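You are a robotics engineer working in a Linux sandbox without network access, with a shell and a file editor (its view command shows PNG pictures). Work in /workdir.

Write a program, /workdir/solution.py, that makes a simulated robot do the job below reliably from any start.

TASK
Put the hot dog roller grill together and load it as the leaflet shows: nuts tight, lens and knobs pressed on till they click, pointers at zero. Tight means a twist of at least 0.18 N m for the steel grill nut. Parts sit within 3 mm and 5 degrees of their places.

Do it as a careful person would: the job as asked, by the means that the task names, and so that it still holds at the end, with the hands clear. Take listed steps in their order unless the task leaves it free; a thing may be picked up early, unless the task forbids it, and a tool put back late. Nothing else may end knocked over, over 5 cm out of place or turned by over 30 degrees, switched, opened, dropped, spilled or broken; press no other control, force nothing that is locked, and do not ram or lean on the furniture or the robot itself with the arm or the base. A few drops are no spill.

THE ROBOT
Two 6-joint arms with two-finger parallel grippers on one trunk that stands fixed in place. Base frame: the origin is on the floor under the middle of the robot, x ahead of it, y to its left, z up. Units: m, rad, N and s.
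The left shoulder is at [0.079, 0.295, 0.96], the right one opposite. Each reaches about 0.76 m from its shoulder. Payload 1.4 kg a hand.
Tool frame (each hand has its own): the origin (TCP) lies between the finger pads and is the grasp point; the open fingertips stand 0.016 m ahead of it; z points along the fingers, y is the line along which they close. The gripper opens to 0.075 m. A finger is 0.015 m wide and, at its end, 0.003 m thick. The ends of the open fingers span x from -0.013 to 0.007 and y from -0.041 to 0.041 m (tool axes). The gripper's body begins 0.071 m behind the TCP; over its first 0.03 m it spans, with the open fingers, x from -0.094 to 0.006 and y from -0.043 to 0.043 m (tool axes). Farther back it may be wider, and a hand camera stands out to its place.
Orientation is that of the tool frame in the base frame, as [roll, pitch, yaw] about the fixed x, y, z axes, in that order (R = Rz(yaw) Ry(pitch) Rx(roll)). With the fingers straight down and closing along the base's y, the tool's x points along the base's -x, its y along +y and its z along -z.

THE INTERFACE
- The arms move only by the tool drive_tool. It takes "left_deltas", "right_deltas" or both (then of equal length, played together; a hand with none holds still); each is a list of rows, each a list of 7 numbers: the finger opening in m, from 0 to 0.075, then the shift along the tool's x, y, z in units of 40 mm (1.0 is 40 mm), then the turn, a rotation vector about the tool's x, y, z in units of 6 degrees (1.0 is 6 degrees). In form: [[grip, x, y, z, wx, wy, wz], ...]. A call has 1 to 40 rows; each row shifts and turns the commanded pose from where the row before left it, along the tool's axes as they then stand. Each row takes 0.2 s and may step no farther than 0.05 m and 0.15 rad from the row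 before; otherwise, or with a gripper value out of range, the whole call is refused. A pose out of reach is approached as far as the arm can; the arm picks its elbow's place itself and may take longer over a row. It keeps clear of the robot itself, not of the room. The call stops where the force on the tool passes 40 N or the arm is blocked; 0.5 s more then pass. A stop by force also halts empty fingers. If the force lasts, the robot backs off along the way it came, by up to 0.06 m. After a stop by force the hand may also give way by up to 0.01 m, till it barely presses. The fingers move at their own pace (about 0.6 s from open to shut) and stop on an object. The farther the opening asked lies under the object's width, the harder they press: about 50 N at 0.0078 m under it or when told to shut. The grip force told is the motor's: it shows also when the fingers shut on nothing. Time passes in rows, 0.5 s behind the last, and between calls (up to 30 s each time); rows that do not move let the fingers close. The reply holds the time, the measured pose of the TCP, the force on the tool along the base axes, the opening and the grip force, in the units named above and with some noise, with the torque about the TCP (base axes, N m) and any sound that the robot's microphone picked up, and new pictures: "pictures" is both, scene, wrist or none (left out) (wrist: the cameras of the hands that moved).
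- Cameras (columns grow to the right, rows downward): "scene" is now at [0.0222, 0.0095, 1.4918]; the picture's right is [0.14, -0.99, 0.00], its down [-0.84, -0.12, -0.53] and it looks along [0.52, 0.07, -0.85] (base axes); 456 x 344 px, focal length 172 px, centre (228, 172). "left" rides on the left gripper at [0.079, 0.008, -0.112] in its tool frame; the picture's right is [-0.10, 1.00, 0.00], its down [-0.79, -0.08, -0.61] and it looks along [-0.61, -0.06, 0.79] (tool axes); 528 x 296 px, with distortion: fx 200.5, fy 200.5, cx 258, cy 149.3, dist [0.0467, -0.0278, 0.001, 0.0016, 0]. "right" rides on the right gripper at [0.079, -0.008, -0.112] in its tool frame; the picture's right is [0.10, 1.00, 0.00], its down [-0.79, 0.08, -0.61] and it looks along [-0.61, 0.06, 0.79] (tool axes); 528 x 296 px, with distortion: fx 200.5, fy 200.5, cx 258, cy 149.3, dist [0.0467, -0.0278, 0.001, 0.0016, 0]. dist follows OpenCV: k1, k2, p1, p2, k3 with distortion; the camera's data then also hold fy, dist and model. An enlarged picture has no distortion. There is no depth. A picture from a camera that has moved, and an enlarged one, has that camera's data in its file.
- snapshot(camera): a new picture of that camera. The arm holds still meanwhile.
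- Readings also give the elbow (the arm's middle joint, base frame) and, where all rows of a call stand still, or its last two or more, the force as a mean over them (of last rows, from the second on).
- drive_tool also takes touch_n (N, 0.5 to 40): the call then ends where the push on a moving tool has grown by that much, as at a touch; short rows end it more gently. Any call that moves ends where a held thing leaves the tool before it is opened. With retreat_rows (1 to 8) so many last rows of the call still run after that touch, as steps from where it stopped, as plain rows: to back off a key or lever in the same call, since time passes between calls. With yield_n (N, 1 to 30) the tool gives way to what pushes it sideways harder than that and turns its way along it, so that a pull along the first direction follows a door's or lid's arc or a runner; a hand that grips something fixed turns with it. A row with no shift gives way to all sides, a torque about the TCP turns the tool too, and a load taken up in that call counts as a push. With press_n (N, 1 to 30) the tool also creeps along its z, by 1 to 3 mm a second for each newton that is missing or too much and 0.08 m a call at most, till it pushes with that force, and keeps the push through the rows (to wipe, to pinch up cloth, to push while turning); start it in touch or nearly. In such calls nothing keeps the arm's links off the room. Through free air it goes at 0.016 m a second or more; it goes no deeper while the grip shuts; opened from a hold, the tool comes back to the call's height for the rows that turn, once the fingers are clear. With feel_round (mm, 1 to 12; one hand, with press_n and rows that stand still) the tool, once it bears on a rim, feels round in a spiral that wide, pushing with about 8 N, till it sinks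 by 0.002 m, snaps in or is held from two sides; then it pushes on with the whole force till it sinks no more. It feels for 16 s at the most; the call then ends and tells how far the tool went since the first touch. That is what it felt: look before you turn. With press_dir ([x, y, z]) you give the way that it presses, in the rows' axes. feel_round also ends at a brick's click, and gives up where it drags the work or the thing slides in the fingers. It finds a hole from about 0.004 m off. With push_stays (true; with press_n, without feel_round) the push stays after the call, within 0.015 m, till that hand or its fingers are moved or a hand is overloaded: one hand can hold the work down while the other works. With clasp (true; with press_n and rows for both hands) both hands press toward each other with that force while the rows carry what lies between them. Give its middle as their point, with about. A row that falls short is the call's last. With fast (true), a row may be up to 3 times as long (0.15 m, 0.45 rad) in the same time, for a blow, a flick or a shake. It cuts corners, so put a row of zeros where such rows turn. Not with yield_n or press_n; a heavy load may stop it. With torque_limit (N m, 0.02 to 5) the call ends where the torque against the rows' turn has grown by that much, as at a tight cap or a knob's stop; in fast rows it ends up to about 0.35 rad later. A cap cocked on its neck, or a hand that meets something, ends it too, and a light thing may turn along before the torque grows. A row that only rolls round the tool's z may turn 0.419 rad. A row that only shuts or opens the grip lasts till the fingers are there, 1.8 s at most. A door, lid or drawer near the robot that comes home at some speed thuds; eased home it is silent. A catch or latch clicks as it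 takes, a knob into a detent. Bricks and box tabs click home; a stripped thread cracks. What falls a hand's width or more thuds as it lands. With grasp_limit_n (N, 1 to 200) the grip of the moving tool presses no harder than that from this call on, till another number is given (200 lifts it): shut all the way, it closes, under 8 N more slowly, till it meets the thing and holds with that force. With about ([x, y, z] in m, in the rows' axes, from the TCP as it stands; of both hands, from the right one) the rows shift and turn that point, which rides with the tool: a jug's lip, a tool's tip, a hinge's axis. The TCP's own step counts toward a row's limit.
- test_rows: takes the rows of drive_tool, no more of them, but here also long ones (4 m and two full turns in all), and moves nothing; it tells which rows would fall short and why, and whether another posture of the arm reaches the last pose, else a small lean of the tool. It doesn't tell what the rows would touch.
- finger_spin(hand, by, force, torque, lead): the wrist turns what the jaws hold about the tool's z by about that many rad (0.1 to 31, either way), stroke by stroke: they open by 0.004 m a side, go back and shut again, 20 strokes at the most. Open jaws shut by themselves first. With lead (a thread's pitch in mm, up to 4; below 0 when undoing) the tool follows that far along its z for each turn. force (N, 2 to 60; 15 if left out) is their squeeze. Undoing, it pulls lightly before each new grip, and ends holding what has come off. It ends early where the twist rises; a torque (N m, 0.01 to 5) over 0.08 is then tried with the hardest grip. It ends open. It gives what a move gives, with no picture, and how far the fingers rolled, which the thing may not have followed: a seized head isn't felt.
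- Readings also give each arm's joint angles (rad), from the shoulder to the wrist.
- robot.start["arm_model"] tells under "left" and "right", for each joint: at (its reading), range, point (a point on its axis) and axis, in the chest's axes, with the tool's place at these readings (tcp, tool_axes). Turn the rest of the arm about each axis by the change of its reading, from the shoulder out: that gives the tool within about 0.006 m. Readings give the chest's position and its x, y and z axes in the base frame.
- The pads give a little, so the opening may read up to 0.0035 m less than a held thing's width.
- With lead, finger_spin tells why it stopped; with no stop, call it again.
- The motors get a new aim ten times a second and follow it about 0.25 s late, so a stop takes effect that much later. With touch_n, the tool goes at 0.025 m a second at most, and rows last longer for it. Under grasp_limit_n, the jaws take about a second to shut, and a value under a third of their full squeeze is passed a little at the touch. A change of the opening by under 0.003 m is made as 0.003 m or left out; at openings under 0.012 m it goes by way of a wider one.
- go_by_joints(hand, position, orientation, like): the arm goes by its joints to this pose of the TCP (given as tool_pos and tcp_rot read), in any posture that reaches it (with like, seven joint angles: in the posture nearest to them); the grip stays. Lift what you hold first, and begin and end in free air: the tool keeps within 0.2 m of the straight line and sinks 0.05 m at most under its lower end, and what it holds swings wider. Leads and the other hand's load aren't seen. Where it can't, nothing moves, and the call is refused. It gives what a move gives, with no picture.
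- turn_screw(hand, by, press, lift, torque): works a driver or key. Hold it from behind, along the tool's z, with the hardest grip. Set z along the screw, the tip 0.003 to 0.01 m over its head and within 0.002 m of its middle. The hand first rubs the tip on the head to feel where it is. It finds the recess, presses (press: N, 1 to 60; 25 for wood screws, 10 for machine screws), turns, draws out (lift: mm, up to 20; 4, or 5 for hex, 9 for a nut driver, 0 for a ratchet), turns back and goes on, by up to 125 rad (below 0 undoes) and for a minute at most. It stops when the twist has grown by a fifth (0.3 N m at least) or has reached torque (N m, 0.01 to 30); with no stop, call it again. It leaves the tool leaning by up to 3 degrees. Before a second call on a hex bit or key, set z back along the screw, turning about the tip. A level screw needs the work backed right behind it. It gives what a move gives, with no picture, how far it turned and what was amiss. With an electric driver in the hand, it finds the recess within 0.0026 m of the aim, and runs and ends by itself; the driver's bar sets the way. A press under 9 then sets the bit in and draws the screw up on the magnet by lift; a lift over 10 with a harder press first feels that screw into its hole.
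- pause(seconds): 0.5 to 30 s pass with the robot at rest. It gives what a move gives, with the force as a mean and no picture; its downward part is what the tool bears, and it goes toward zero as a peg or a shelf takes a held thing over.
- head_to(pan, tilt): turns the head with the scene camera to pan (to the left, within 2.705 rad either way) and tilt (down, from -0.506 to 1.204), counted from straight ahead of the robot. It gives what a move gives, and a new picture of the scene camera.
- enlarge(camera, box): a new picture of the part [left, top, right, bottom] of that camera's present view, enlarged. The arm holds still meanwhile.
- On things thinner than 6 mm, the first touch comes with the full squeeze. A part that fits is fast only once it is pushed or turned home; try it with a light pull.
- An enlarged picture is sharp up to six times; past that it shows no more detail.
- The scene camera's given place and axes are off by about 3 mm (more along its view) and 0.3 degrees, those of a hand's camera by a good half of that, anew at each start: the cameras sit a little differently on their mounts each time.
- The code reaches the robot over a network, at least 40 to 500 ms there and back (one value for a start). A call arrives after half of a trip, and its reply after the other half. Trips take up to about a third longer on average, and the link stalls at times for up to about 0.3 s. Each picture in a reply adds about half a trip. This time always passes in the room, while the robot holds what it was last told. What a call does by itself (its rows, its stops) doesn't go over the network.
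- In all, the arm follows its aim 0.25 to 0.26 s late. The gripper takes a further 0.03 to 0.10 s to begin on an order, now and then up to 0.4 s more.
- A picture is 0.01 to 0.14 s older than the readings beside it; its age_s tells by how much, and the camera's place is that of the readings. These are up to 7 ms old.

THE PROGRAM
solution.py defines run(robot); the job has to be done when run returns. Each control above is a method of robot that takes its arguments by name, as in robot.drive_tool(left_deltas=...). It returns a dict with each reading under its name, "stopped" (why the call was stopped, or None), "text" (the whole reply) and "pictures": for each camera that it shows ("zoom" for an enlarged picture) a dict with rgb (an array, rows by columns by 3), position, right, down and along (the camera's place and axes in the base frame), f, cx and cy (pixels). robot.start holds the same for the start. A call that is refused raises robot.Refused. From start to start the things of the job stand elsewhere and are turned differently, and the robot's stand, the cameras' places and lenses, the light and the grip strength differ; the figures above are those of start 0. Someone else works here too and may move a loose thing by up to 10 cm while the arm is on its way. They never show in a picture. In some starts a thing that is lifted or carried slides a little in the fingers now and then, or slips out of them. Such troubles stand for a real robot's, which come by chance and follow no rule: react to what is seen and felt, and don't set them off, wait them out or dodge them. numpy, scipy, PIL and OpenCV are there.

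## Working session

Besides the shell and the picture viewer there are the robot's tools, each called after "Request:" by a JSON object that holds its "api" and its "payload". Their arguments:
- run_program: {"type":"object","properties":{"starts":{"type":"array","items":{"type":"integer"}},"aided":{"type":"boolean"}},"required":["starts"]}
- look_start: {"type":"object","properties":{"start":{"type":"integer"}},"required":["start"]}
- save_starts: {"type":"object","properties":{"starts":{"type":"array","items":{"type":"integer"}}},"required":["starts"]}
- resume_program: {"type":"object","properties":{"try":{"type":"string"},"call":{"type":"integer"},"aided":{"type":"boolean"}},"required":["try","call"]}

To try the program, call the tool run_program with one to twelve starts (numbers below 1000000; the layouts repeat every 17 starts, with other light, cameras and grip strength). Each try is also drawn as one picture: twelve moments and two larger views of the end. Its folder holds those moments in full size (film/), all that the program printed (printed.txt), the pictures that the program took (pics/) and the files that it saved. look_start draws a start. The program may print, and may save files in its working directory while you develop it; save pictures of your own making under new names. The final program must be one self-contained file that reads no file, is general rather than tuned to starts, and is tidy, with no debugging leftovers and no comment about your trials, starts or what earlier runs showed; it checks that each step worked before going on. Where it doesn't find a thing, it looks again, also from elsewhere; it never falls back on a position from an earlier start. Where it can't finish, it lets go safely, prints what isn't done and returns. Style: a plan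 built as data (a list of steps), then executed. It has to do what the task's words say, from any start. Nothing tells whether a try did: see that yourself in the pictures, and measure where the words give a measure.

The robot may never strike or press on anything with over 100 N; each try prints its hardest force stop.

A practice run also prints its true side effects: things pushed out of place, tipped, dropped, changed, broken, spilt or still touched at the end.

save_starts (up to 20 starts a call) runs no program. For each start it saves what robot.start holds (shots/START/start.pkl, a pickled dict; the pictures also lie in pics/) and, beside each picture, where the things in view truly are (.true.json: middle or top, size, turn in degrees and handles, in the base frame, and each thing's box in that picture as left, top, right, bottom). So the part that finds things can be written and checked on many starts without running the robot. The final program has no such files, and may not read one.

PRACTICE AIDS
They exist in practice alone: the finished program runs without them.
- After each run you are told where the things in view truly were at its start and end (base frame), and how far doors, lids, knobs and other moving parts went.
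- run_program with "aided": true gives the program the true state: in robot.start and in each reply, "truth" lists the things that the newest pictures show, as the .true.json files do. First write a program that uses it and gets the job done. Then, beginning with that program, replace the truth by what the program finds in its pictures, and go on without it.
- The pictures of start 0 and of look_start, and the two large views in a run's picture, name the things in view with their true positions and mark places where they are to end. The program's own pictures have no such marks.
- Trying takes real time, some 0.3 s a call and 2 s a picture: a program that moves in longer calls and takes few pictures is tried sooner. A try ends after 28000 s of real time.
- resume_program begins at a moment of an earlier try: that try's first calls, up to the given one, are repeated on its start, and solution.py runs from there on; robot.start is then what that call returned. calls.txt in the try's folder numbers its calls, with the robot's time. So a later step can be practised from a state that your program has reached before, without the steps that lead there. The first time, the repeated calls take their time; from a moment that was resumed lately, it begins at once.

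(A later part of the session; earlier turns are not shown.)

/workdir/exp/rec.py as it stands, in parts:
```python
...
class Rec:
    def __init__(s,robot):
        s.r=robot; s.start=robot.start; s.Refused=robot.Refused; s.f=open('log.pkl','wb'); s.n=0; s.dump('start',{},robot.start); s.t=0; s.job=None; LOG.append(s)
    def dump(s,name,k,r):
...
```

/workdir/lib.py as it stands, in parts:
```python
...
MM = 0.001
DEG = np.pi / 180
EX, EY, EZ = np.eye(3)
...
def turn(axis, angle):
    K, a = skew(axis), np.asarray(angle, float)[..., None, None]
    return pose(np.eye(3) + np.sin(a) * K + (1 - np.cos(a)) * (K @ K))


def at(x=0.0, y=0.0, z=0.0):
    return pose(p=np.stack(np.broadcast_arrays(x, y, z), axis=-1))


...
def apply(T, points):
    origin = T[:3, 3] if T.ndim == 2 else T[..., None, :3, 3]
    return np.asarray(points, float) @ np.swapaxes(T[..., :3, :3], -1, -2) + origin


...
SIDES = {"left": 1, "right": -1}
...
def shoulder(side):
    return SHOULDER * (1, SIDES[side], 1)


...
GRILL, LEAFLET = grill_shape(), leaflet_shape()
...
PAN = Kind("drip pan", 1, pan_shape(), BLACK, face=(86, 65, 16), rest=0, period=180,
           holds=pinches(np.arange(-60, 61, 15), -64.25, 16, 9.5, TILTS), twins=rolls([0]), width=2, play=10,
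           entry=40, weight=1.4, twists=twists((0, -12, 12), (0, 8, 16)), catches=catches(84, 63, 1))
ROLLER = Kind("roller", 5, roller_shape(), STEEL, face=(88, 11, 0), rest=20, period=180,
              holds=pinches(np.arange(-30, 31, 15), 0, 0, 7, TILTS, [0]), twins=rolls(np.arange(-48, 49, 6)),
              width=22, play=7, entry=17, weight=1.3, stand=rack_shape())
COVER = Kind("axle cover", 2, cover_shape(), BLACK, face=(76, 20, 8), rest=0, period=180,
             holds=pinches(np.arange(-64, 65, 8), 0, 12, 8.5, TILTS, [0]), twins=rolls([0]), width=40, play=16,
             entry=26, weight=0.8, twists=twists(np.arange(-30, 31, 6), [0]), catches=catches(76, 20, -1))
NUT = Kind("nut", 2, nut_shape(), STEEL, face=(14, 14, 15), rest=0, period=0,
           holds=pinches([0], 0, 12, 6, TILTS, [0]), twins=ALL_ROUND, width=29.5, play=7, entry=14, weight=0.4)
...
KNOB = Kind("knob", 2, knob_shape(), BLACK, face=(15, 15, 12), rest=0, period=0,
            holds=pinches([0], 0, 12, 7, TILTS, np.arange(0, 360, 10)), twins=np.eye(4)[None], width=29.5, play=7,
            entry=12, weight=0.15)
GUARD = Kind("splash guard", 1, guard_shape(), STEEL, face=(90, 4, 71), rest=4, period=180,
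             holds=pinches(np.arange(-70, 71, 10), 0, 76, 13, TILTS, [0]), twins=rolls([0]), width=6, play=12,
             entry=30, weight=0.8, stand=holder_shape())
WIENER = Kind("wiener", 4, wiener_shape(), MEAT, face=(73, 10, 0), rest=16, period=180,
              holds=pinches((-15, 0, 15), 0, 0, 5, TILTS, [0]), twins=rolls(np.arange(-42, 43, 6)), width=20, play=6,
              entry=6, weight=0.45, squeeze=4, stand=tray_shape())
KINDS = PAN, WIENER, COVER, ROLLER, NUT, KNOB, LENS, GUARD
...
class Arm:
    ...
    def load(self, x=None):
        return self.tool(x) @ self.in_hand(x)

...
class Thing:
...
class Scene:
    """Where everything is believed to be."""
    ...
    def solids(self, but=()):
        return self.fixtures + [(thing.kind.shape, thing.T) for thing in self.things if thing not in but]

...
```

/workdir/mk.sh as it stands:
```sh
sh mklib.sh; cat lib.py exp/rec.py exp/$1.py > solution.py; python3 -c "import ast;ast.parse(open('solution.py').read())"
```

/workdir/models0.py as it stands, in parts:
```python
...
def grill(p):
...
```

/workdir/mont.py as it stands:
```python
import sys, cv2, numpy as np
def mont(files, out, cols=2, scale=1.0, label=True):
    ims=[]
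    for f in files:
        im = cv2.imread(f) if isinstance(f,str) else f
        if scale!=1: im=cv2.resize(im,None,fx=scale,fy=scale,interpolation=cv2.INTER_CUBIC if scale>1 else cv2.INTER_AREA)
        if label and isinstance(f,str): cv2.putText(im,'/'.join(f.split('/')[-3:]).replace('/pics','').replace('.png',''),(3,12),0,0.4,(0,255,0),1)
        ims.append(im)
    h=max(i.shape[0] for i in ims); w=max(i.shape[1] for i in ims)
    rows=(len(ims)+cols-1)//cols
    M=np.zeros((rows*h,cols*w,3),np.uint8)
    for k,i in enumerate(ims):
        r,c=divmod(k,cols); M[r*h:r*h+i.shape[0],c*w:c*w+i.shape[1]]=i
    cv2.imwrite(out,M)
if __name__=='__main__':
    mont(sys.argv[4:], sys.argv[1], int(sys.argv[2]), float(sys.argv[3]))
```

```bash
cd /workdir && cat src/j_job.py mock.py mock_more.py dev.py
```

```text
# ---------------------------------------------------------------- the skills

@dataclass
class Grasp:
    arm: Arm
    thing: Thing
    hold: np.ndarray
    tool: np.ndarray
    cost: float


class Job:
    def __init__(self, robot):
        self.robot, self.head, self.scene = robot, Head(robot), None
        self.arms = [Arm(robot, side) for side in SIDES]

    # -- finding things

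    def robot_screens(self):
        return [(shape, np.eye(4), 0.004) for shape in (CHEST, *[arm_shape(arm.side, arm.q) for arm in self.arms])]

    def clear_view(self, points):
        """Take the arms out of the head's way."""
        for arm in self.arms:
            postures = arm.q, PARKED, RAISED
            hidden = [arm_shape(arm.side, q).hides(self.head.wide.camera[:3, 3], points, 0).mean() for q in postures]
            best = np.argmin(np.add(hidden, (0, 0.01, 0.02)))
            if best:
                self.travel(arm, postures[best])

    def survey(self):
        for arm in self.arms:
            arm.swing([PARKED], 0.035)
        self.scene = scene = Scene(self.head.find_grill())
        self.clear_view(scene.free_spots()[::37])
        view = stitch(self.head.tiles(scene.grill), scene.grill, (-0.3, 0.36), (-0.6, 0.6))
        screens = [(shape, T, 0.002) for shape, T in scene.fixtures[:2]] + self.robot_screens()
        for kind in KINDS:
            for T in search(kind, view, scene.free_spots(), screens, kind.count):
                scene.things.append(Thing(kind, T))
                scene.fixtures += [(kind.stand, level(T, T[2, 3]))] if kind.stand else []

    # -- moving and looking

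    def travel(self, arm, q):
        for other in self.arms:
            if other is not arm and not other.held and norm(other.q - PARKED) > 0.2 and norm(other.q - RAISED) > 0.2:
                other.swing(route(self.scene, other, PARKED), 0.035)
        arm.swing(route(self.scene, arm, q), 0.025 if arm.held else 0.035)

    def travel_to(self, arm, tool):
        self.travel(arm, arm.solve(tool)[0])

    def screens(self, arm, but=()):
        return arm.screens() + [(shape, T, 0.5 * MM) for shape, T in self.scene.solids([arm.held, *but])]

    def see_grill(self, arm, views, **search):
        screens = [screen for screen in self.screens(arm) if screen[0] is not GRILL]
        return arm.observe(GRILL, lambda x: self.scene.grill, views, spread(0.1, 0.03), screens, 0.35, **search)

    def calibrate(self, arm):
        """Learn where the hand's camera sits, and how the arm's readings differ from its true pose."""
        scene, target = self.scene, apply(self.scene.grill, (-0.02, 0, 0.05))
        toward = np.arctan2(*(target - shoulder(arm.side))[1::-1])
        arm.opening = 0.075
        for i, (tilt, roll, far) in enumerate(((25, 0, 0.22), (40, 60, 0.15), (25, -60, 0.15))):
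            more, back = grid(np.arange(0, 31, 5), np.arange(0, 0.3, 0.03))
            tools = (at(*target) @ turn(EZ, toward) @ FINGERS_DOWN @ turn(EY, -(tilt + more) * DEG)
                     @ turn(EZ, roll * DEG) @ at(z=-far - back))
            q, room = arm.solve(tools)
            able = (room > 0.01) & (scene.clearance(arm, q, 0.075, 0.05) > 0.045)
            self.travel(arm, q[np.where(able, more / 200 + back, np.inf).argmin()])
            if i == 0:
                view = arm.view(apply(arm.tool(), finger_points(arm.width)[:70]), 2)
                arm.observe(finger_outlines(arm.width), arm.tool, [view], spread(0.3, 0.2))
                self.see_grill(arm, [arm.view(padded(target, 0.25))], samples=5000)
            self.see_grill(arm, [arm.view(apply(scene.grill, np.concatenate(GRILL.corners)))])
        arm.calibrated = True

    def see_thing(self, arm, thing, shift_mm=2.5, turn_deg=1.5):
        kind = thing.kind
        view = arm.view(padded(apply(thing.T, kind.shape.surface()), 0.012))
        fit = arm.observe(kind.shape, lambda x: thing.T, [view], resting(kind, thing.T, shift_mm, turn_deg),
                          self.screens(arm, [thing]))
        if fit:
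            thing.T = fit.T
        return fit

    def see_held(self, arm, view=None):
        shape = arm.held.kind.shape
        view = view or arm.view(padded(apply(arm.load(), shape.surface()), 0.008))
        screens = [screen for screen in self.screens(arm) if screen[0] is not shape]
        return arm.observe(shape, arm.load, [view], spread(0.05, 0.03), screens, 0.33)

    # -- taking and placing

    def holds_for(self, arm, thing, home):
        """The holds with which an arm can put a thing at home, and what each costs."""
        holds = thing.kind.holds
        costs = rate_holds(holds) + rate_drops(self.scene, arm, thing, home, holds)[1]
        return holds[np.isfinite(costs)], costs[np.isfinite(costs)]

    def plan_grasp(self, arm, thing, holds, costs):
        if not len(holds):
            return Grasp(arm, thing, None, None, np.inf)
        tools, more = rate_picks(self.scene, arm, thing, holds)
        i = (costs + more).argmin()
        return Grasp(arm, thing, holds[i], tools[i], costs[i] + more[i])

    def plan_pull(self, arm, thing, holds, costs):
        """The pull after which the thing is best to take, or else the one that brings it nearest."""
        best = None
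        for pull in plan_pulls(self.scene, arm, thing, holds) if len(holds) else ():
            before, thing.T = thing.T, pull.end
            pull.cost += min(self.plan_grasp(arm, thing, holds, costs).cost, 25) / 2
            thing.T = before
            best = pull if not best or pull.cost < best.cost else best
        return best

    def pull(self, thing, pull):
        arm, on_thing = pull.arm, inv(thing.T) @ pull.start
        arm.opening = 0
        self.travel_to(arm, shifted(pull.start @ at(z=-0.025), 0.02 * EZ))
        if not self.see_thing(arm, thing):
            raise Trouble(f"the {thing.kind.name} isn't where it was")
        start = thing.T @ on_thing
        arm.settle(shifted(start, 0.012 * EZ), 2, 3, 2, 3)
        arm.move(start, 0.006, push=-2 * EZ)
        for share in (0.33, 0.67, 1):
            arm.move(shifted(start, share * pull.way), 0.005, push=-2 * EZ)
        arm.move(shifted(arm.tool(), 0.03 * EZ - 0.004 * unit(pull.way)))
        thing.T = pull.end

    def pick(self, grasp):
        arm, thing, kind = grasp.arm, grasp.thing, grasp.thing.kind
        on_thing = inv(thing.T) @ grasp.tool
        arm.opening = (kind.width + 2 * kind.play) * MM
        self.travel_to(arm, grasp.tool @ at(z=-0.045))
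        if not self.see_thing(arm, thing):
            raise Trouble(f"the {kind.name} isn't where it was")
        arm.lead += 0.7 * arm.move(thing.T @ on_thing @ at(z=-0.022))
        arm.settle(thing.T @ on_thing, 1.5, 1.2, 1.0)
        miss = offset(np.eye(4), inv(thing.T @ on_thing) @ arm.tool()) * (1, 0, 1, 0, 1, 0)
        arm.jaws(0, grasp_limit_n=kind.squeeze)
        arm.held = thing
        arm.set_grip(inv(grasp.hold @ nudged(np.eye(4), miss)), spread((1.5, 0.6, 1.5), (1.5, 3, 1.5)))
        arm.move(shifted(arm.tool(), 0.035 * EZ), 0.008)
        if not self.see_held(arm):
            raise Trouble(f"the {kind.name} isn't in the hand")

    def aim_at(self, arm, goal):
        """Look at the load and at the grill around its goal."""
        view = arm.view(padded(apply(np.array([arm.load(), goal]), arm.held.kind.shape.surface()), 0.025))
        return self.see_held(arm, view), self.see_grill(arm, [view])

    def seat(self, arm, home):
        thing, kind = arm.held, arm.held.kind
        arm.held = None
        tool, cost = rate_drops(self.scene, arm, thing, home, inv(arm.in_hand())[None])
        arm.held = thing
        goal = home @ kind.twins[norm(offset(home @ kind.twins, tool[0] @ arm.in_hand())).argmin()]

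        def over(height):
            return shifted(goal, height * MM * EZ) @ inv(arm.in_hand())

        self.travel_to(arm, over(kind.entry + 24))
        for attempt in range(4):
            self.aim_at(arm, goal)
            arm.lead += 0.8 * arm.move(over(kind.entry + 11))
            arm.settle(over(kind.entry + 4), 1.5, 2.5, 0.8, 3)
            self.aim_at(arm, goal)
            arm.settle(over(kind.entry + 3), 0.6, 2.5, 0.5)
            if self.lower(arm, over, kind.entry):
                return True
            arm.move(over(kind.entry + 22), 0.008)
        return False

    def lower(self, arm, over, height):
        """Let the load down to its place in steps, pushing a little where it lags. False if it is blocked."""
        push, moment = 0, arm.moment
        while push < 5 and norm(arm.moment - moment) < 0.3:
            goal = max(height - 7, 0)
            miss = arm.move(over(goal), 0.003, push=-push * EZ)
            height, before = goal - miss[2] / MM, height
            if height < 1.5 and push > arm.held.kind.weight:
                return True
            push += 1.2 * (before - height < 3 or goal == 0)
        return height < 2.5

    def release(self, arm):
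        thing = arm.held
        thing.T, arm.held = arm.load(), None
        arm.relax()
        arm.jaws((thing.kind.width + 5) * MM, grasp_limit_n=200)
        arm.move(arm.tool() @ at(z=-0.035), 0.008)


"""kinematic stand-in: python3 mock.py START  (runs solution.py's run with perfect tracking and perfect sight)"""
import sys,os,pickle,json,glob,numpy as np,runpy,types
os.makedirs('/tmp/mock%d'%os.getpid(),exist_ok=True); os.chdir('/tmp/mock%d'%os.getpid())
S=types.ModuleType('sol'); sys.modules['sol']=S; exec(compile(open('/workdir/solution.py').read(),'solution.py','exec'),S.__dict__)
globals().update({k:v for k,v in S.__dict__.items() if not k.startswith('__')})
class Robot:
    class Refused(Exception): pass
    def __init__(s,n):
        s.start=pickle.load(open(f'/workdir/shots/{n}/start.pkl','rb')); s.state={k:v for k,v in s.start.items() if k!='pictures'}; s.state.update(stopped=None,text='',pictures={}); s.job=None; s.low=1
        s.T={h:pose(Rotation.from_euler('xyz',s.start[h+'_tcp_rot']).as_matrix(),s.start[h+'_tool_pos']) for h in SIDES}
    def drive_tool(s,**k):
        for h in SIDES:
            for r in k.get(h+'_deltas',[]):
                d=np.array(r[1:])*np.repeat((0.04,6*DEG),3); assert norm(d[:3])<=0.05 and norm(d[3:])<=0.15 or (norm(d[3:5])<1e-6 and abs(d[5])<.419),d
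                s.T[h]=s.T[h]@nudged(np.eye(4),d); s.state['t']+=0.2
                s.state.update({h+'_tool_pos':s.T[h][:3,3].copy(),h+'_tcp_rot':Rotation.from_matrix(s.T[h][:3,:3]).as_euler('xyz'),h+'_gripper_width':r[0] or s.shut,h+'_contact_force':np.zeros(3),h+'_moment':np.zeros(3)})
        s.state['t']+=0.7; return dict(s.state)
    def enlarge(s,**k): s.state['t']+=0.3; return dict(stopped=None,text='',pictures={'zoom':dict(s.start['pictures'][k['camera']],dist=None)})
    shut=0.02
def scene_of(n):
    tr=json.load(open(f'/workdir/shots/{n}/pics/000_scene.true.json'))['things']
    g=[t for t in tr if t['name']=='roller grill'][0]; G=at(*g['centre'][:2],0.74)@turn(EZ,(g['yaw']+90)*DEG)
    sc=Scene(G); K={'pan':PAN,'roller':ROLLER,'cover':COVER,'guard':GUARD,'wiener':WIENER,'nut':NUT,'knob':KNOB}
    for t in tr:
        k=K.get(t['name'].split()[-1])
        if k:
            T=at(*t['centre'][:2],0.74+k.rest*MM)@turn(EZ,(t['yaw']+90*(k in(COVER,KNOB)))*DEG); sc.things.append(Thing(k,T))
            if k.stand: sc.fixtures.append((k.stand,T))
    for k,x,y in ((LENS,-.17,0),(KNOB,-.19,-.06),(NUT,-.16,-.12)): sc.things.append(Thing(k,G@at(x,y)@turn(EZ,n*1.3)))
    return sc
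def survey(self):
    for arm in self.arms: arm.swing([PARKED],0.035)
    self.scene=scene_of(START); self.clear_view(self.scene.free_spots()[::37])
def observe(self,shape,place,views,*a,**k): return Fit(place(self.x),np.eye(6)*1e-8,0.8,100)
Job.survey=survey; Arm.observe=observe
if os.path.exists('/workdir/mock_more.py'): exec(open('/workdir/mock_more.py').read())
if __name__=='__main__':
    for a in sys.argv[1:]:
        START=int(a); print('START',START); S.LOG.clear(); S.run(Robot(START))
S.refind=lambda job,thing:None
import sys, glob, json, pickle, os, numpy as np, cv2
from mont import mont
np.set_printoptions(precision=4,suppress=True,linewidth=200)
def load_pic(path):
    p=json.load(open(path.replace('.png','.json'))); p['rgb']=cv2.imread(path)[:,:,::-1].copy(); p['file']=path; return p
def rundir(n): return n if isinstance(n,str) and '/' in n else sorted(glob.glob(f'/workdir/runs/{int(n):03d}_*'))[0]
def load_log(d,images=True):
    d=rundir(d); out=[]
    with open(d+'/log.pkl','rb') as f:
        while True:
            try: out.append(pickle.load(f))
            except (EOFError,pickle.UnpicklingError): break
    files={}
    for f in sorted(glob.glob(d+'/pics/*.png'),key=lambda f:int(os.path.basename(f).split('_')[0])): files.setdefault(f.split('_')[-1][:-4],[]).append(f)
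    for n,name,k,r in out:
        for c,p in r.get('pictures',{}).items():
            if files.get(c):
                p['file']=files[c].pop(0)
                if images: p['rgb']=cv2.imread(p['file'])[:,:,::-1].copy()
    return out
def ray(p,u,v):
    return np.array(p['position']), np.array(p['right'])*(u-p['cx'])/p['f']+np.array(p['down'])*(v-p['cy'])/p['f']+np.array(p['along'])
def hit(p,u,v,ax,val):
    o,d=ray(p,u,v); return o+d*(val-o[ax])/d[ax]
def draw(view,items,screens=(),scale=2,spacing=3.0):
    im=cv2.resize(view.rgb[:,:,::-1],None,fx=scale,fy=scale,interpolation=cv2.INTER_CUBIC)
    from lib import apply
    for k,(shape,T) in enumerate(items):
        P=view.visible(shape,T,screens,spacing)[0]
        for u,v in (view.project(apply(T,P))+0.5)*scale-0.5: cv2.circle(im,(int(round(u*4)),int(round(v*4))),3,[(0,255,0),(255,255,0),(255,0,255),(255,80,0)][k%4],-1,cv2.LINE_AA,2)
    return im
def shape_fit(make,P0,free,data,iters=6,reach=(4,3,2.5,2,2,2),prior=2.0,fixed_pose=False,verbose=True,pcov=None):
    """data: list of dict(views,T,screens). joint refinement of parameters and poses"""
    import lib
    from lib import apply,inv,pixel_rates,nudged,refine,spread
    P=dict(P0)
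    for it in range(iters):
        S=make(P); Sd=[make({**P,k:P[k]+1e-3}) for k in free]; H=np.eye(len(free))/prior**2; g=-np.array([P[k]-P0[k] for k in free])/prior**2; sh=[]
        r=reach[min(it,len(reach)-1)]
        for d in data:
            cov=d.get('cov',spread(20,10)); fit=refine(S,d['T'],d['views'],d.get('prior',d['T']),cov,d['screens'],(r+1,r,r)); T=d['T']=fit.T; d['share']=fit.share; sh.append(fit.share)
            Js=[];es=[];ws=[]
            for v in d['views']:
                pts,st,keep=v.visible(S,T,d['screens'],4.0)
                if not len(pts): continue
                eye=apply(inv(T),v.camera[:3,3]); W=apply(T,pts); px,n,_=v.normals(W,st@T[:3,:3].T); e,c=v.nearest_edges(px,n,r)
                Jp=pixel_rates(v,W,px,n,T[:3,3]); cols=[]; n0=len(S.edges(eye)[0])
                for s in Sd:
                    q=s.edges(eye)[0]
                    cols.append(((q[keep]-pts)@T[:3,:3].T*Jp[:,:3]).sum(1)/1e-3 if len(q)==n0 else np.zeros(len(keep)))
                Js.append(np.c_[np.array(cols).T,Jp]); es.append(e); ws.append(c/(1+(e/(.4*r))**2)**2)
            if not Js: continue
            J=np.concatenate(Js); e=np.concatenate(es); w=np.concatenate(ws); A=J.T@(J*w[:,None]); b=J.T@(w*e); m=len(free)
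            Ci=np.linalg.inv(A[m:,m:]+np.linalg.inv(cov)); b2=b[m:]-np.linalg.inv(cov)@lib.offset(d.get('prior',T),T)
            H+=A[:m,:m]-A[:m,m:]@Ci@A[m:,:m]; g+=b[:m]-A[:m,m:]@Ci@b2
        dx=np.linalg.solve(H,g)*1.3
        for k,x in zip(free,dx): P[k]+=x
        if verbose and it in(0,iters-1): print(it,'share',np.mean(sh).round(3),'max step',np.abs(dx).max().round(2))
    sd=np.sqrt(np.diag(np.linalg.inv(H)))
    if verbose: print(' '.join(f'{k}={P[k]:.2f}'+(f'({s:.2f})' if s>0.15 else '') for k,s in zip(free,sd)))
    return P
def stations(L,hand):
    """group hand pictures by arm pose"""
    sys.path.insert(0,'/workdir/src'); import kin0, lib
    out=[]
    for n,name,k,r in L:
        if hand+'_tool_pos' in r and (hand+'_deltas' in k or n==0):
            out.append(dict(tool=kin0.read_pose(r,hand),q=kin0.read_q(r,hand),open=r[hand+'_gripper_width'],views=[],reply=r))
        for c,p in r['pictures'].items():
            if c==hand or (c=='zoom' and k['camera']==hand):
                v=lib.View(p); v.file=p['file']; v.wide=c!='zoom'; out[-1]['views'].append(v)
    return [s for s in out if s['views']]
def plot(series,title='',size=(520,200)):
    w,h=size; im=np.full((h,w,3),255,np.uint8); lo=min(np.min(s) for s in series); hi=max(np.max(s) for s in series)+1e-9; n=max(len(s) for s in series)
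    Y=lambda v:int(h-8-(v-lo)/(hi-lo)*(h-24)); step=10**np.floor(np.log10((hi-lo)/2)); step*=2 if (hi-lo)/step>10 else 1
    for g in np.arange(np.ceil(lo/step),hi/step)*step: cv2.line(im,(28,Y(g)),(w,Y(g)),(220,220,220)); cv2.putText(im,f'{g:.3g}',(0,Y(g)+3),0,.33,(0,0,0))
    for s,c in zip(series,[(0,0,0),(255,0,0),(0,0,255),(0,160,0),(200,0,200),(0,160,200)]):
        cv2.polylines(im,[np.array([(30+int(i*(w-34)/(n-1)),Y(v)) for i,v in enumerate(s)])],False,c,1,cv2.LINE_AA)
    cv2.putText(im,title,(40,11),0,.4,(0,0,0)); return im
```

```bash
cd /workdir && sed -i 's/s.t=0; s.job=None; LOG.append(s)/s.t=0; s.job=None; s.base=0; LOG.append(s)/' exp/rec.py && sh mk.sh e11 && export OMP_NUM_THREADS=1 OPENBLAS_NUM_THREADS=1 && (timeout 550 python3 mock.py 0 1 2 3 > /tmp/m0.txt 2>&1 & timeout 550 python3 mock.py 4 5 6 7 > /tmp/m1.txt 2>&1; wait); cat /tmp/m0.txt /tmp/m1.txt | grep -v "^roller" | cut -c1-200
```

```text
START 0
[1, 4, 2, 5, 2, 2, 1, 1]
pull drip pan right g inf cost 9.8 tilt 25 roll -85 [140.0 -367.0 0.0] yaw -79.0 way [-106 7 0] to [53.9 -384.3 0.0] yaw -101.5
  got [53.9 -384.3 0.0] yaw -101.5
no pull inf
FAILED drip pan
axle cover left 7.5 True [21.2 113.5 77.4] yaw -0.1 246 17
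pull axle cover left g 16.1 cost 2.4 tilt 50 roll 87 [198.0 303.0 0.0] yaw 147.0 way [-30 -27 0] to [178.1 280.7 0.0] yaw 161.2
  got [178.1 280.7 0.0] yaw 161.2
pull axle cover left g 11.1 cost 0.9 tilt 50 roll 57 [178.1 280.7 0.0] yaw 161.2 way [-14 -22 0] to [167.7 263.8 0.0] yaw 163.5
  got [167.7 263.8 0.0] yaw 163.5
axle cover left 8.4 True [22.6 -109.6 75.3] yaw -0.2 304 21
START 1
[1, 4, 2, 5, 2, 2, 1, 1]
no pull inf
FAILED drip pan
axle cover left 5.6 True [21.2 113.6 77.6] yaw -0.1 208 32
pull axle cover left g inf cost 3.2 tilt 45 roll -109 [190.0 352.0 0.0] yaw 87.0 way [-101 33 0] to [103.4 389.7 0.0] yaw 61.9
  got [103.4 389.7 0.0] yaw 61.9
axle cover left 8.7 True [22.6 -109.5 75.6] yaw -0.2 259 34
START 2
[1, 4, 2, 5, 2, 2, 1, 1]
pull drip pan left g inf cost 27.3 tilt 50 roll 87 [138.6 -322.4 0.0] yaw 36.0 way [8 -76 0] to [86.9 -353.9 0.0] yaw 51.1
  got [86.9 -353.9 0.0] yaw 51.1
pull drip pan left g inf cost 4.8 tilt 40 roll -86 [86.9 -353.9 0.0] yaw 51.1 way [-52 -20 0] to [55.2 -325.9 0.0] yaw 64.0
  got [55.2 -325.9 0.0] yaw 64.0
drip pan left 7.8 True [21.1 6.6 36.8] yaw -89.8 90 40
axle cover left 5.2 True [23.8 113.2 82.0] yaw -0.0 278 48
no pull inf
FAILED axle cover
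START 3
[1, 4, 2, 5, 2, 2, 1, 1]
pull drip pan right g inf cost 1.1 tilt 35 roll -86 [184.0 -304.0 0.0] yaw 167.0 way [-19 -36 0] to [162.7 -329.2 0.0] yaw 172.3
  got [162.7 -329.2 0.0] yaw 172.3
drip pan right 9.0 True [21.4 -5.0 31.0] yaw -90.2 70 54
axle cover left 7.3 True [21.4 113.9 77.2] yaw -0.1 281 62
no pull inf
FAILED axle cover
START 4
[1, 4, 2, 5, 2, 2, 1, 1]
drip pan right 8.0 True [21.7 -3.4 33.2] yaw -90.0 55 1
pull axle cover left g inf cost 4.8 tilt 20 roll 84 [69.0 315.0 0.0] yaw 90.0 way [41 -0 0] to [82.7 318.6 0.0] yaw 109.5
  got [82.7 318.6 0.0] yaw 109.5
axle cover left 7.1 True [21.5 113.9 77.1] yaw -0.1 282 13
no pull inf
FAILED axle cover
START 5
[1, 4, 2, 5, 2, 2, 1, 1]
drip pan right 5.0 True [23.9 2.5 39.3] yaw -90.1 59 15
axle cover right 3.3 True [24.4 111.6 82.3] yaw -0.0 248 24
pull axle cover right g inf cost -0.7 tilt 45 roll -86 [225.0 371.0 0.0] yaw -118.0 way [-25 6 0] to [205.9 376.2 0.0] yaw -120.3
  got [205.9 376.2 0.0] yaw -120.3
axle cover right 5.3 True [21.3 -110.0 79.1] yaw -0.1 296 26
START 6
[1, 4, 2, 5, 2, 2, 1, 1]
drip pan right 5.5 True [20.9 -5.9 30.3] yaw -90.2 57 27
pull axle cover left g inf cost -2.1 tilt 35 roll 86 [110.0 324.0 0.0] yaw -92.0 way [-56 2 0] to [90.8 327.9 0.0] yaw -119.9
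  got [90.8 327.9 0.0] yaw -119.9
axle cover left 4.9 True [21.2 113.6 77.3] yaw -0.1 278 39
pull axle cover left g inf cost 37.2 tilt 55 roll -106 [218.0 300.0 0.0] yaw 83.0 way [26 4 0] to [225.3 301.4 0.0] yaw 71.7
  got [225.3 301.4 0.0] yaw 71.7
pull axle cover left g inf cost 43.7 tilt 55 roll 57 [225.3 301.4 0.0] yaw 71.7 way [26 -2 0] to [235.9 306.1 0.0] yaw 81.6
  got [235.9 306.1 0.0] yaw 81.6
no pull inf
FAILED axle cover
START 7
[1, 4, 2, 5, 2, 2, 1, 1]
drip pan right 5.1 True [20.9 -5.9 30.3] yaw -90.2 57 49
axle cover left 5.8 True [21.2 113.6 77.4] yaw -0.1 264 57
pull axle cover left g inf cost 1.4 tilt 50 roll -87 [174.0 377.0 0.0] yaw -73.0 way [-64 -40 0] to [146.0 345.2 0.0] yaw -35.8
  got [146.0 345.2 0.0] yaw -35.8
axle cover left 8.7 True [22.6 -109.6 75.3] yaw -0.2 313 59
```

```bash
cd /workdir && cat > topview.py <<'EOF'
import sys,json,numpy as np,cv2
from lib import *
def scene_of(n):
    tr=json.load(open(f'/workdir/shots/{n}/pics/000_scene.true.json'))['things']
    g=[t for t in tr if t['name']=='roller grill'][0]; G=at(*g['centre'][:2],0.74)@turn(EZ,(g['yaw']+90)*DEG)
    sc=Scene(G); K={'pan':PAN,'roller':ROLLER,'cover':COVER,'guard':GUARD,'wiener':WIENER,'nut':NUT,'knob':KNOB}
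    for t in tr:
        k=K.get(t['name'].split()[-1])
        if k:
            T=at(*t['centre'][:2],0.74+k.rest*MM)@turn(EZ,(t['yaw']+90*(k in(COVER,KNOB)))*DEG); sc.things.append(Thing(k,T))
            if k.stand: sc.fixtures.append((k.stand,T))
    return sc
def top(sc,title='',s=430,extra=()):
    im=np.full((int(.95*s),int(1.5*s),3),255,np.uint8); c=sc.grill[1,3]
    P=lambda p:(int((c+.75-p[1])*s),int((.95-p[0])*s))
    for side in SIDES:
        for r,col in((.53,(200,200,200)),(.655,(0,200,0)),(.76,(0,0,255))): cv2.circle(im,P(shoulder(side)),int(r*s),col,1,cv2.LINE_AA)
        cv2.circle(im,P(shoulder(side)),4,(0,0,0),-1)
    for sh,T in sc.solids():
        for co in sh.corners[:(1 if sh is GRILL else 9)]:
            cv2.polylines(im,[cv2.convexHull(np.array([P(p) for p in apply(T,co)]))],True,(0,0,0) if any(sh is k.shape for k in KINDS) else (200,120,0),1,cv2.LINE_AA)
    for pts,col in extra: cv2.polylines(im,[np.array([P(p) for p in pts])],False,col,1,cv2.LINE_AA)
    cv2.putText(im,title,(5,18),0,.6,(0,0,0),1); return im
if __name__=='__main__':
    ims=[top(scene_of(int(a)),a) for a in sys.argv[1:]]
    while len(ims)%3: ims.append(ims[0]*0)
    cv2.imwrite('v/top.png',np.vstack([np.hstack(ims[i:i+3]) for i in range(0,len(ims),3)]))
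EOF
python3 topview.py 0 1 2 3 4 6 13 14 16; export OMP_NUM_THREADS=1 OPENBLAS_NUM_THREADS=1; (timeout 550 python3 mock.py 8 9 10 11 12 > /tmp/m0.txt 2>&1 & timeout 550 python3 mock.py 13 14 15 16 > /tmp/m1.txt 2>&1; wait); cat /tmp/m0.txt /tmp/m1.txt | grep -v "^roller\|got\|^\[" | cut -c1-200
```

```text
START 8
drip pan right 7.2 True [21.0 -5.5 30.7] yaw -90.2 58 1
pull axle cover left g 15.7 cost -0.6 tilt 30 roll 85 [127.4 305.8 0.0] yaw 82.0 way [-38 15 0] to [114.9 320.3 0.0] yaw 64.2
axle cover left 5.1 True [21.2 113.6 77.8] yaw -0.1 279 12
no pull inf
FAILED axle cover
START 9
pull drip pan right g inf cost 2.8 tilt 35 roll -85 [118.0 -320.0 0.0] yaw 115.0 way [-104 -18 0] to [49.2 -360.7 0.0] yaw 87.9
pull drip pan right g 11.6 cost -0.9 tilt 35 roll 85 [49.2 -360.7 0.0] yaw 87.9 way [39 -12 0] to [70.6 -356.3 0.0] yaw 76.0
drip pan right 7.2 True [21.1 -5.6 31.0] yaw -90.2 92 22
axle cover left 10.2 True [21.2 113.5 77.4] yaw -0.1 300 30
pull axle cover left g inf cost 0.5 tilt 45 roll -86 [161.0 353.0 0.0] yaw -67.0 way [-60 -47 0] to [136.4 318.4 0.0] yaw -29.8
axle cover left 8.3 True [22.6 -109.6 75.3] yaw -0.2 348 32
START 10
drip pan right 6.5 True [20.9 -5.9 30.3] yaw -90.2 59 32
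axle cover left 4.3 True [20.9 113.7 76.6] yaw -0.1 267 40
axle cover left 8.2 True [22.6 -109.6 75.3] yaw -0.2 299 40
START 11
drip pan right 5.2 True [20.8 -6.1 30.3] yaw -90.2 58 40
axle cover left 10.9 True [21.2 113.6 77.3] yaw -0.1 264 48
pull axle cover left g inf cost 0.3 tilt 40 roll 86 [141.0 329.0 0.0] yaw -91.0 way [-73 21 0] to [105.3 351.9 0.0] yaw -128.2
axle cover left 8.4 True [22.6 -109.6 75.3] yaw -0.2 311 51
START 12
pull drip pan right g inf cost 8.0 tilt 40 roll 86 [108.0 -330.0 0.0] yaw -164.0 way [-13 22 0] to [106.3 -316.0 0.0] yaw -157.5
pull drip pan right g inf cost 7.9 tilt 40 roll -86 [106.3 -316.0 0.0] yaw -157.5 way [3 -26 0] to [112.7 -333.1 0.0] yaw -161.5
pull drip pan right g inf cost 8.0 tilt 40 roll 86 [112.7 -333.1 0.0] yaw -161.5 way [-8 25 0] to [113.0 -316.3 0.0] yaw -156.5
pull drip pan right g inf cost 8.0 tilt 40 roll -86 [113.0 -316.3 0.0] yaw -156.5 way [4 -26 0] to [119.7 -333.4 0.0] yaw -160.6
FAILED drip pan
axle cover left 6.1 True [20.4 112.8 77.4] yaw -0.0 287 77
pull axle cover left g inf cost 2.5 tilt 55 roll -87 [182.0 398.0 0.0] yaw -47.0 way [-40 -64 0] to [170.7 357.1 0.0] yaw -9.8
axle cover left 7.1 True [21.8 -109.6 76.0] yaw -0.2 336 79
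START 13
no pull inf
FAILED drip pan
axle cover left 7.3 True [21.2 113.6 77.6] yaw -0.1 206 11
pull axle cover left g inf cost 7.5 tilt 55 roll 87 [195.0 372.0 0.0] yaw 95.0 way [-104 18 0] to [104.0 397.3 0.0] yaw 69.9
pull axle cover left g 11.4 cost -0.8 tilt 30 roll -85 [104.0 397.3 0.0] yaw 69.9 way [-26 2 0] to [90.9 400.1 0.0] yaw 59.0
axle cover left 8.4 True [22.6 -109.5 75.5] yaw -0.2 270 15
START 14
pull drip pan right g inf cost 24.2 tilt 30 roll -60 [132.0 -317.0 0.0] yaw -61.0 way [-40 -39 0] to [100.3 -354.7 0.0] yaw -65.1
pull drip pan right g inf cost 2.2 tilt 25 roll -0 [100.3 -354.7 0.0] yaw -65.1 way [-18 104 0] to [58.9 -276.8 0.0] yaw -85.1
drip pan right 8.6 True [21.5 -4.4 31.6] yaw -90.1 84 26
pull axle cover left g inf cost 9.2 tilt 55 roll -76 [150.0 329.0 0.0] yaw -78.0 way [68 35 0] to [172.2 353.7 0.0] yaw -40.8
axle cover left 9.4 True [21.1 113.7 76.4] yaw -0.1 308 36
pull axle cover left g inf cost 12.3 tilt 30 roll 56 [75.0 265.0 0.0] yaw 94.0 way [75 -15 0] to [103.1 247.4 0.0] yaw 56.8
pull axle cover left g inf cost 0.8 tilt 20 roll 85 [103.1 247.4 0.0] yaw 56.8 way [17 53 0] to [127.6 288.2 0.0] yaw 48.4
axle cover left 10.8 True [22.6 -109.6 75.3] yaw -0.2 366 40
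START 15
drip pan right 4.6 True [23.0 2.6 39.6] yaw -90.0 59 41
no pull inf
FAILED axle cover
no pull inf
FAILED axle cover
START 16
no pull inf
FAILED drip pan
axle cover left 10.5 True [20.9 113.7 76.6] yaw -0.1 209 64
pull axle cover left g inf cost 0.0 tilt 40 roll 86 [168.0 340.0 0.0] yaw 63.0 way [-50 25 0] to [152.3 351.6 0.0] yaw 35.1
axle cover left 8.4 True [22.6 -109.6 75.3] yaw -0.2 254 66
```

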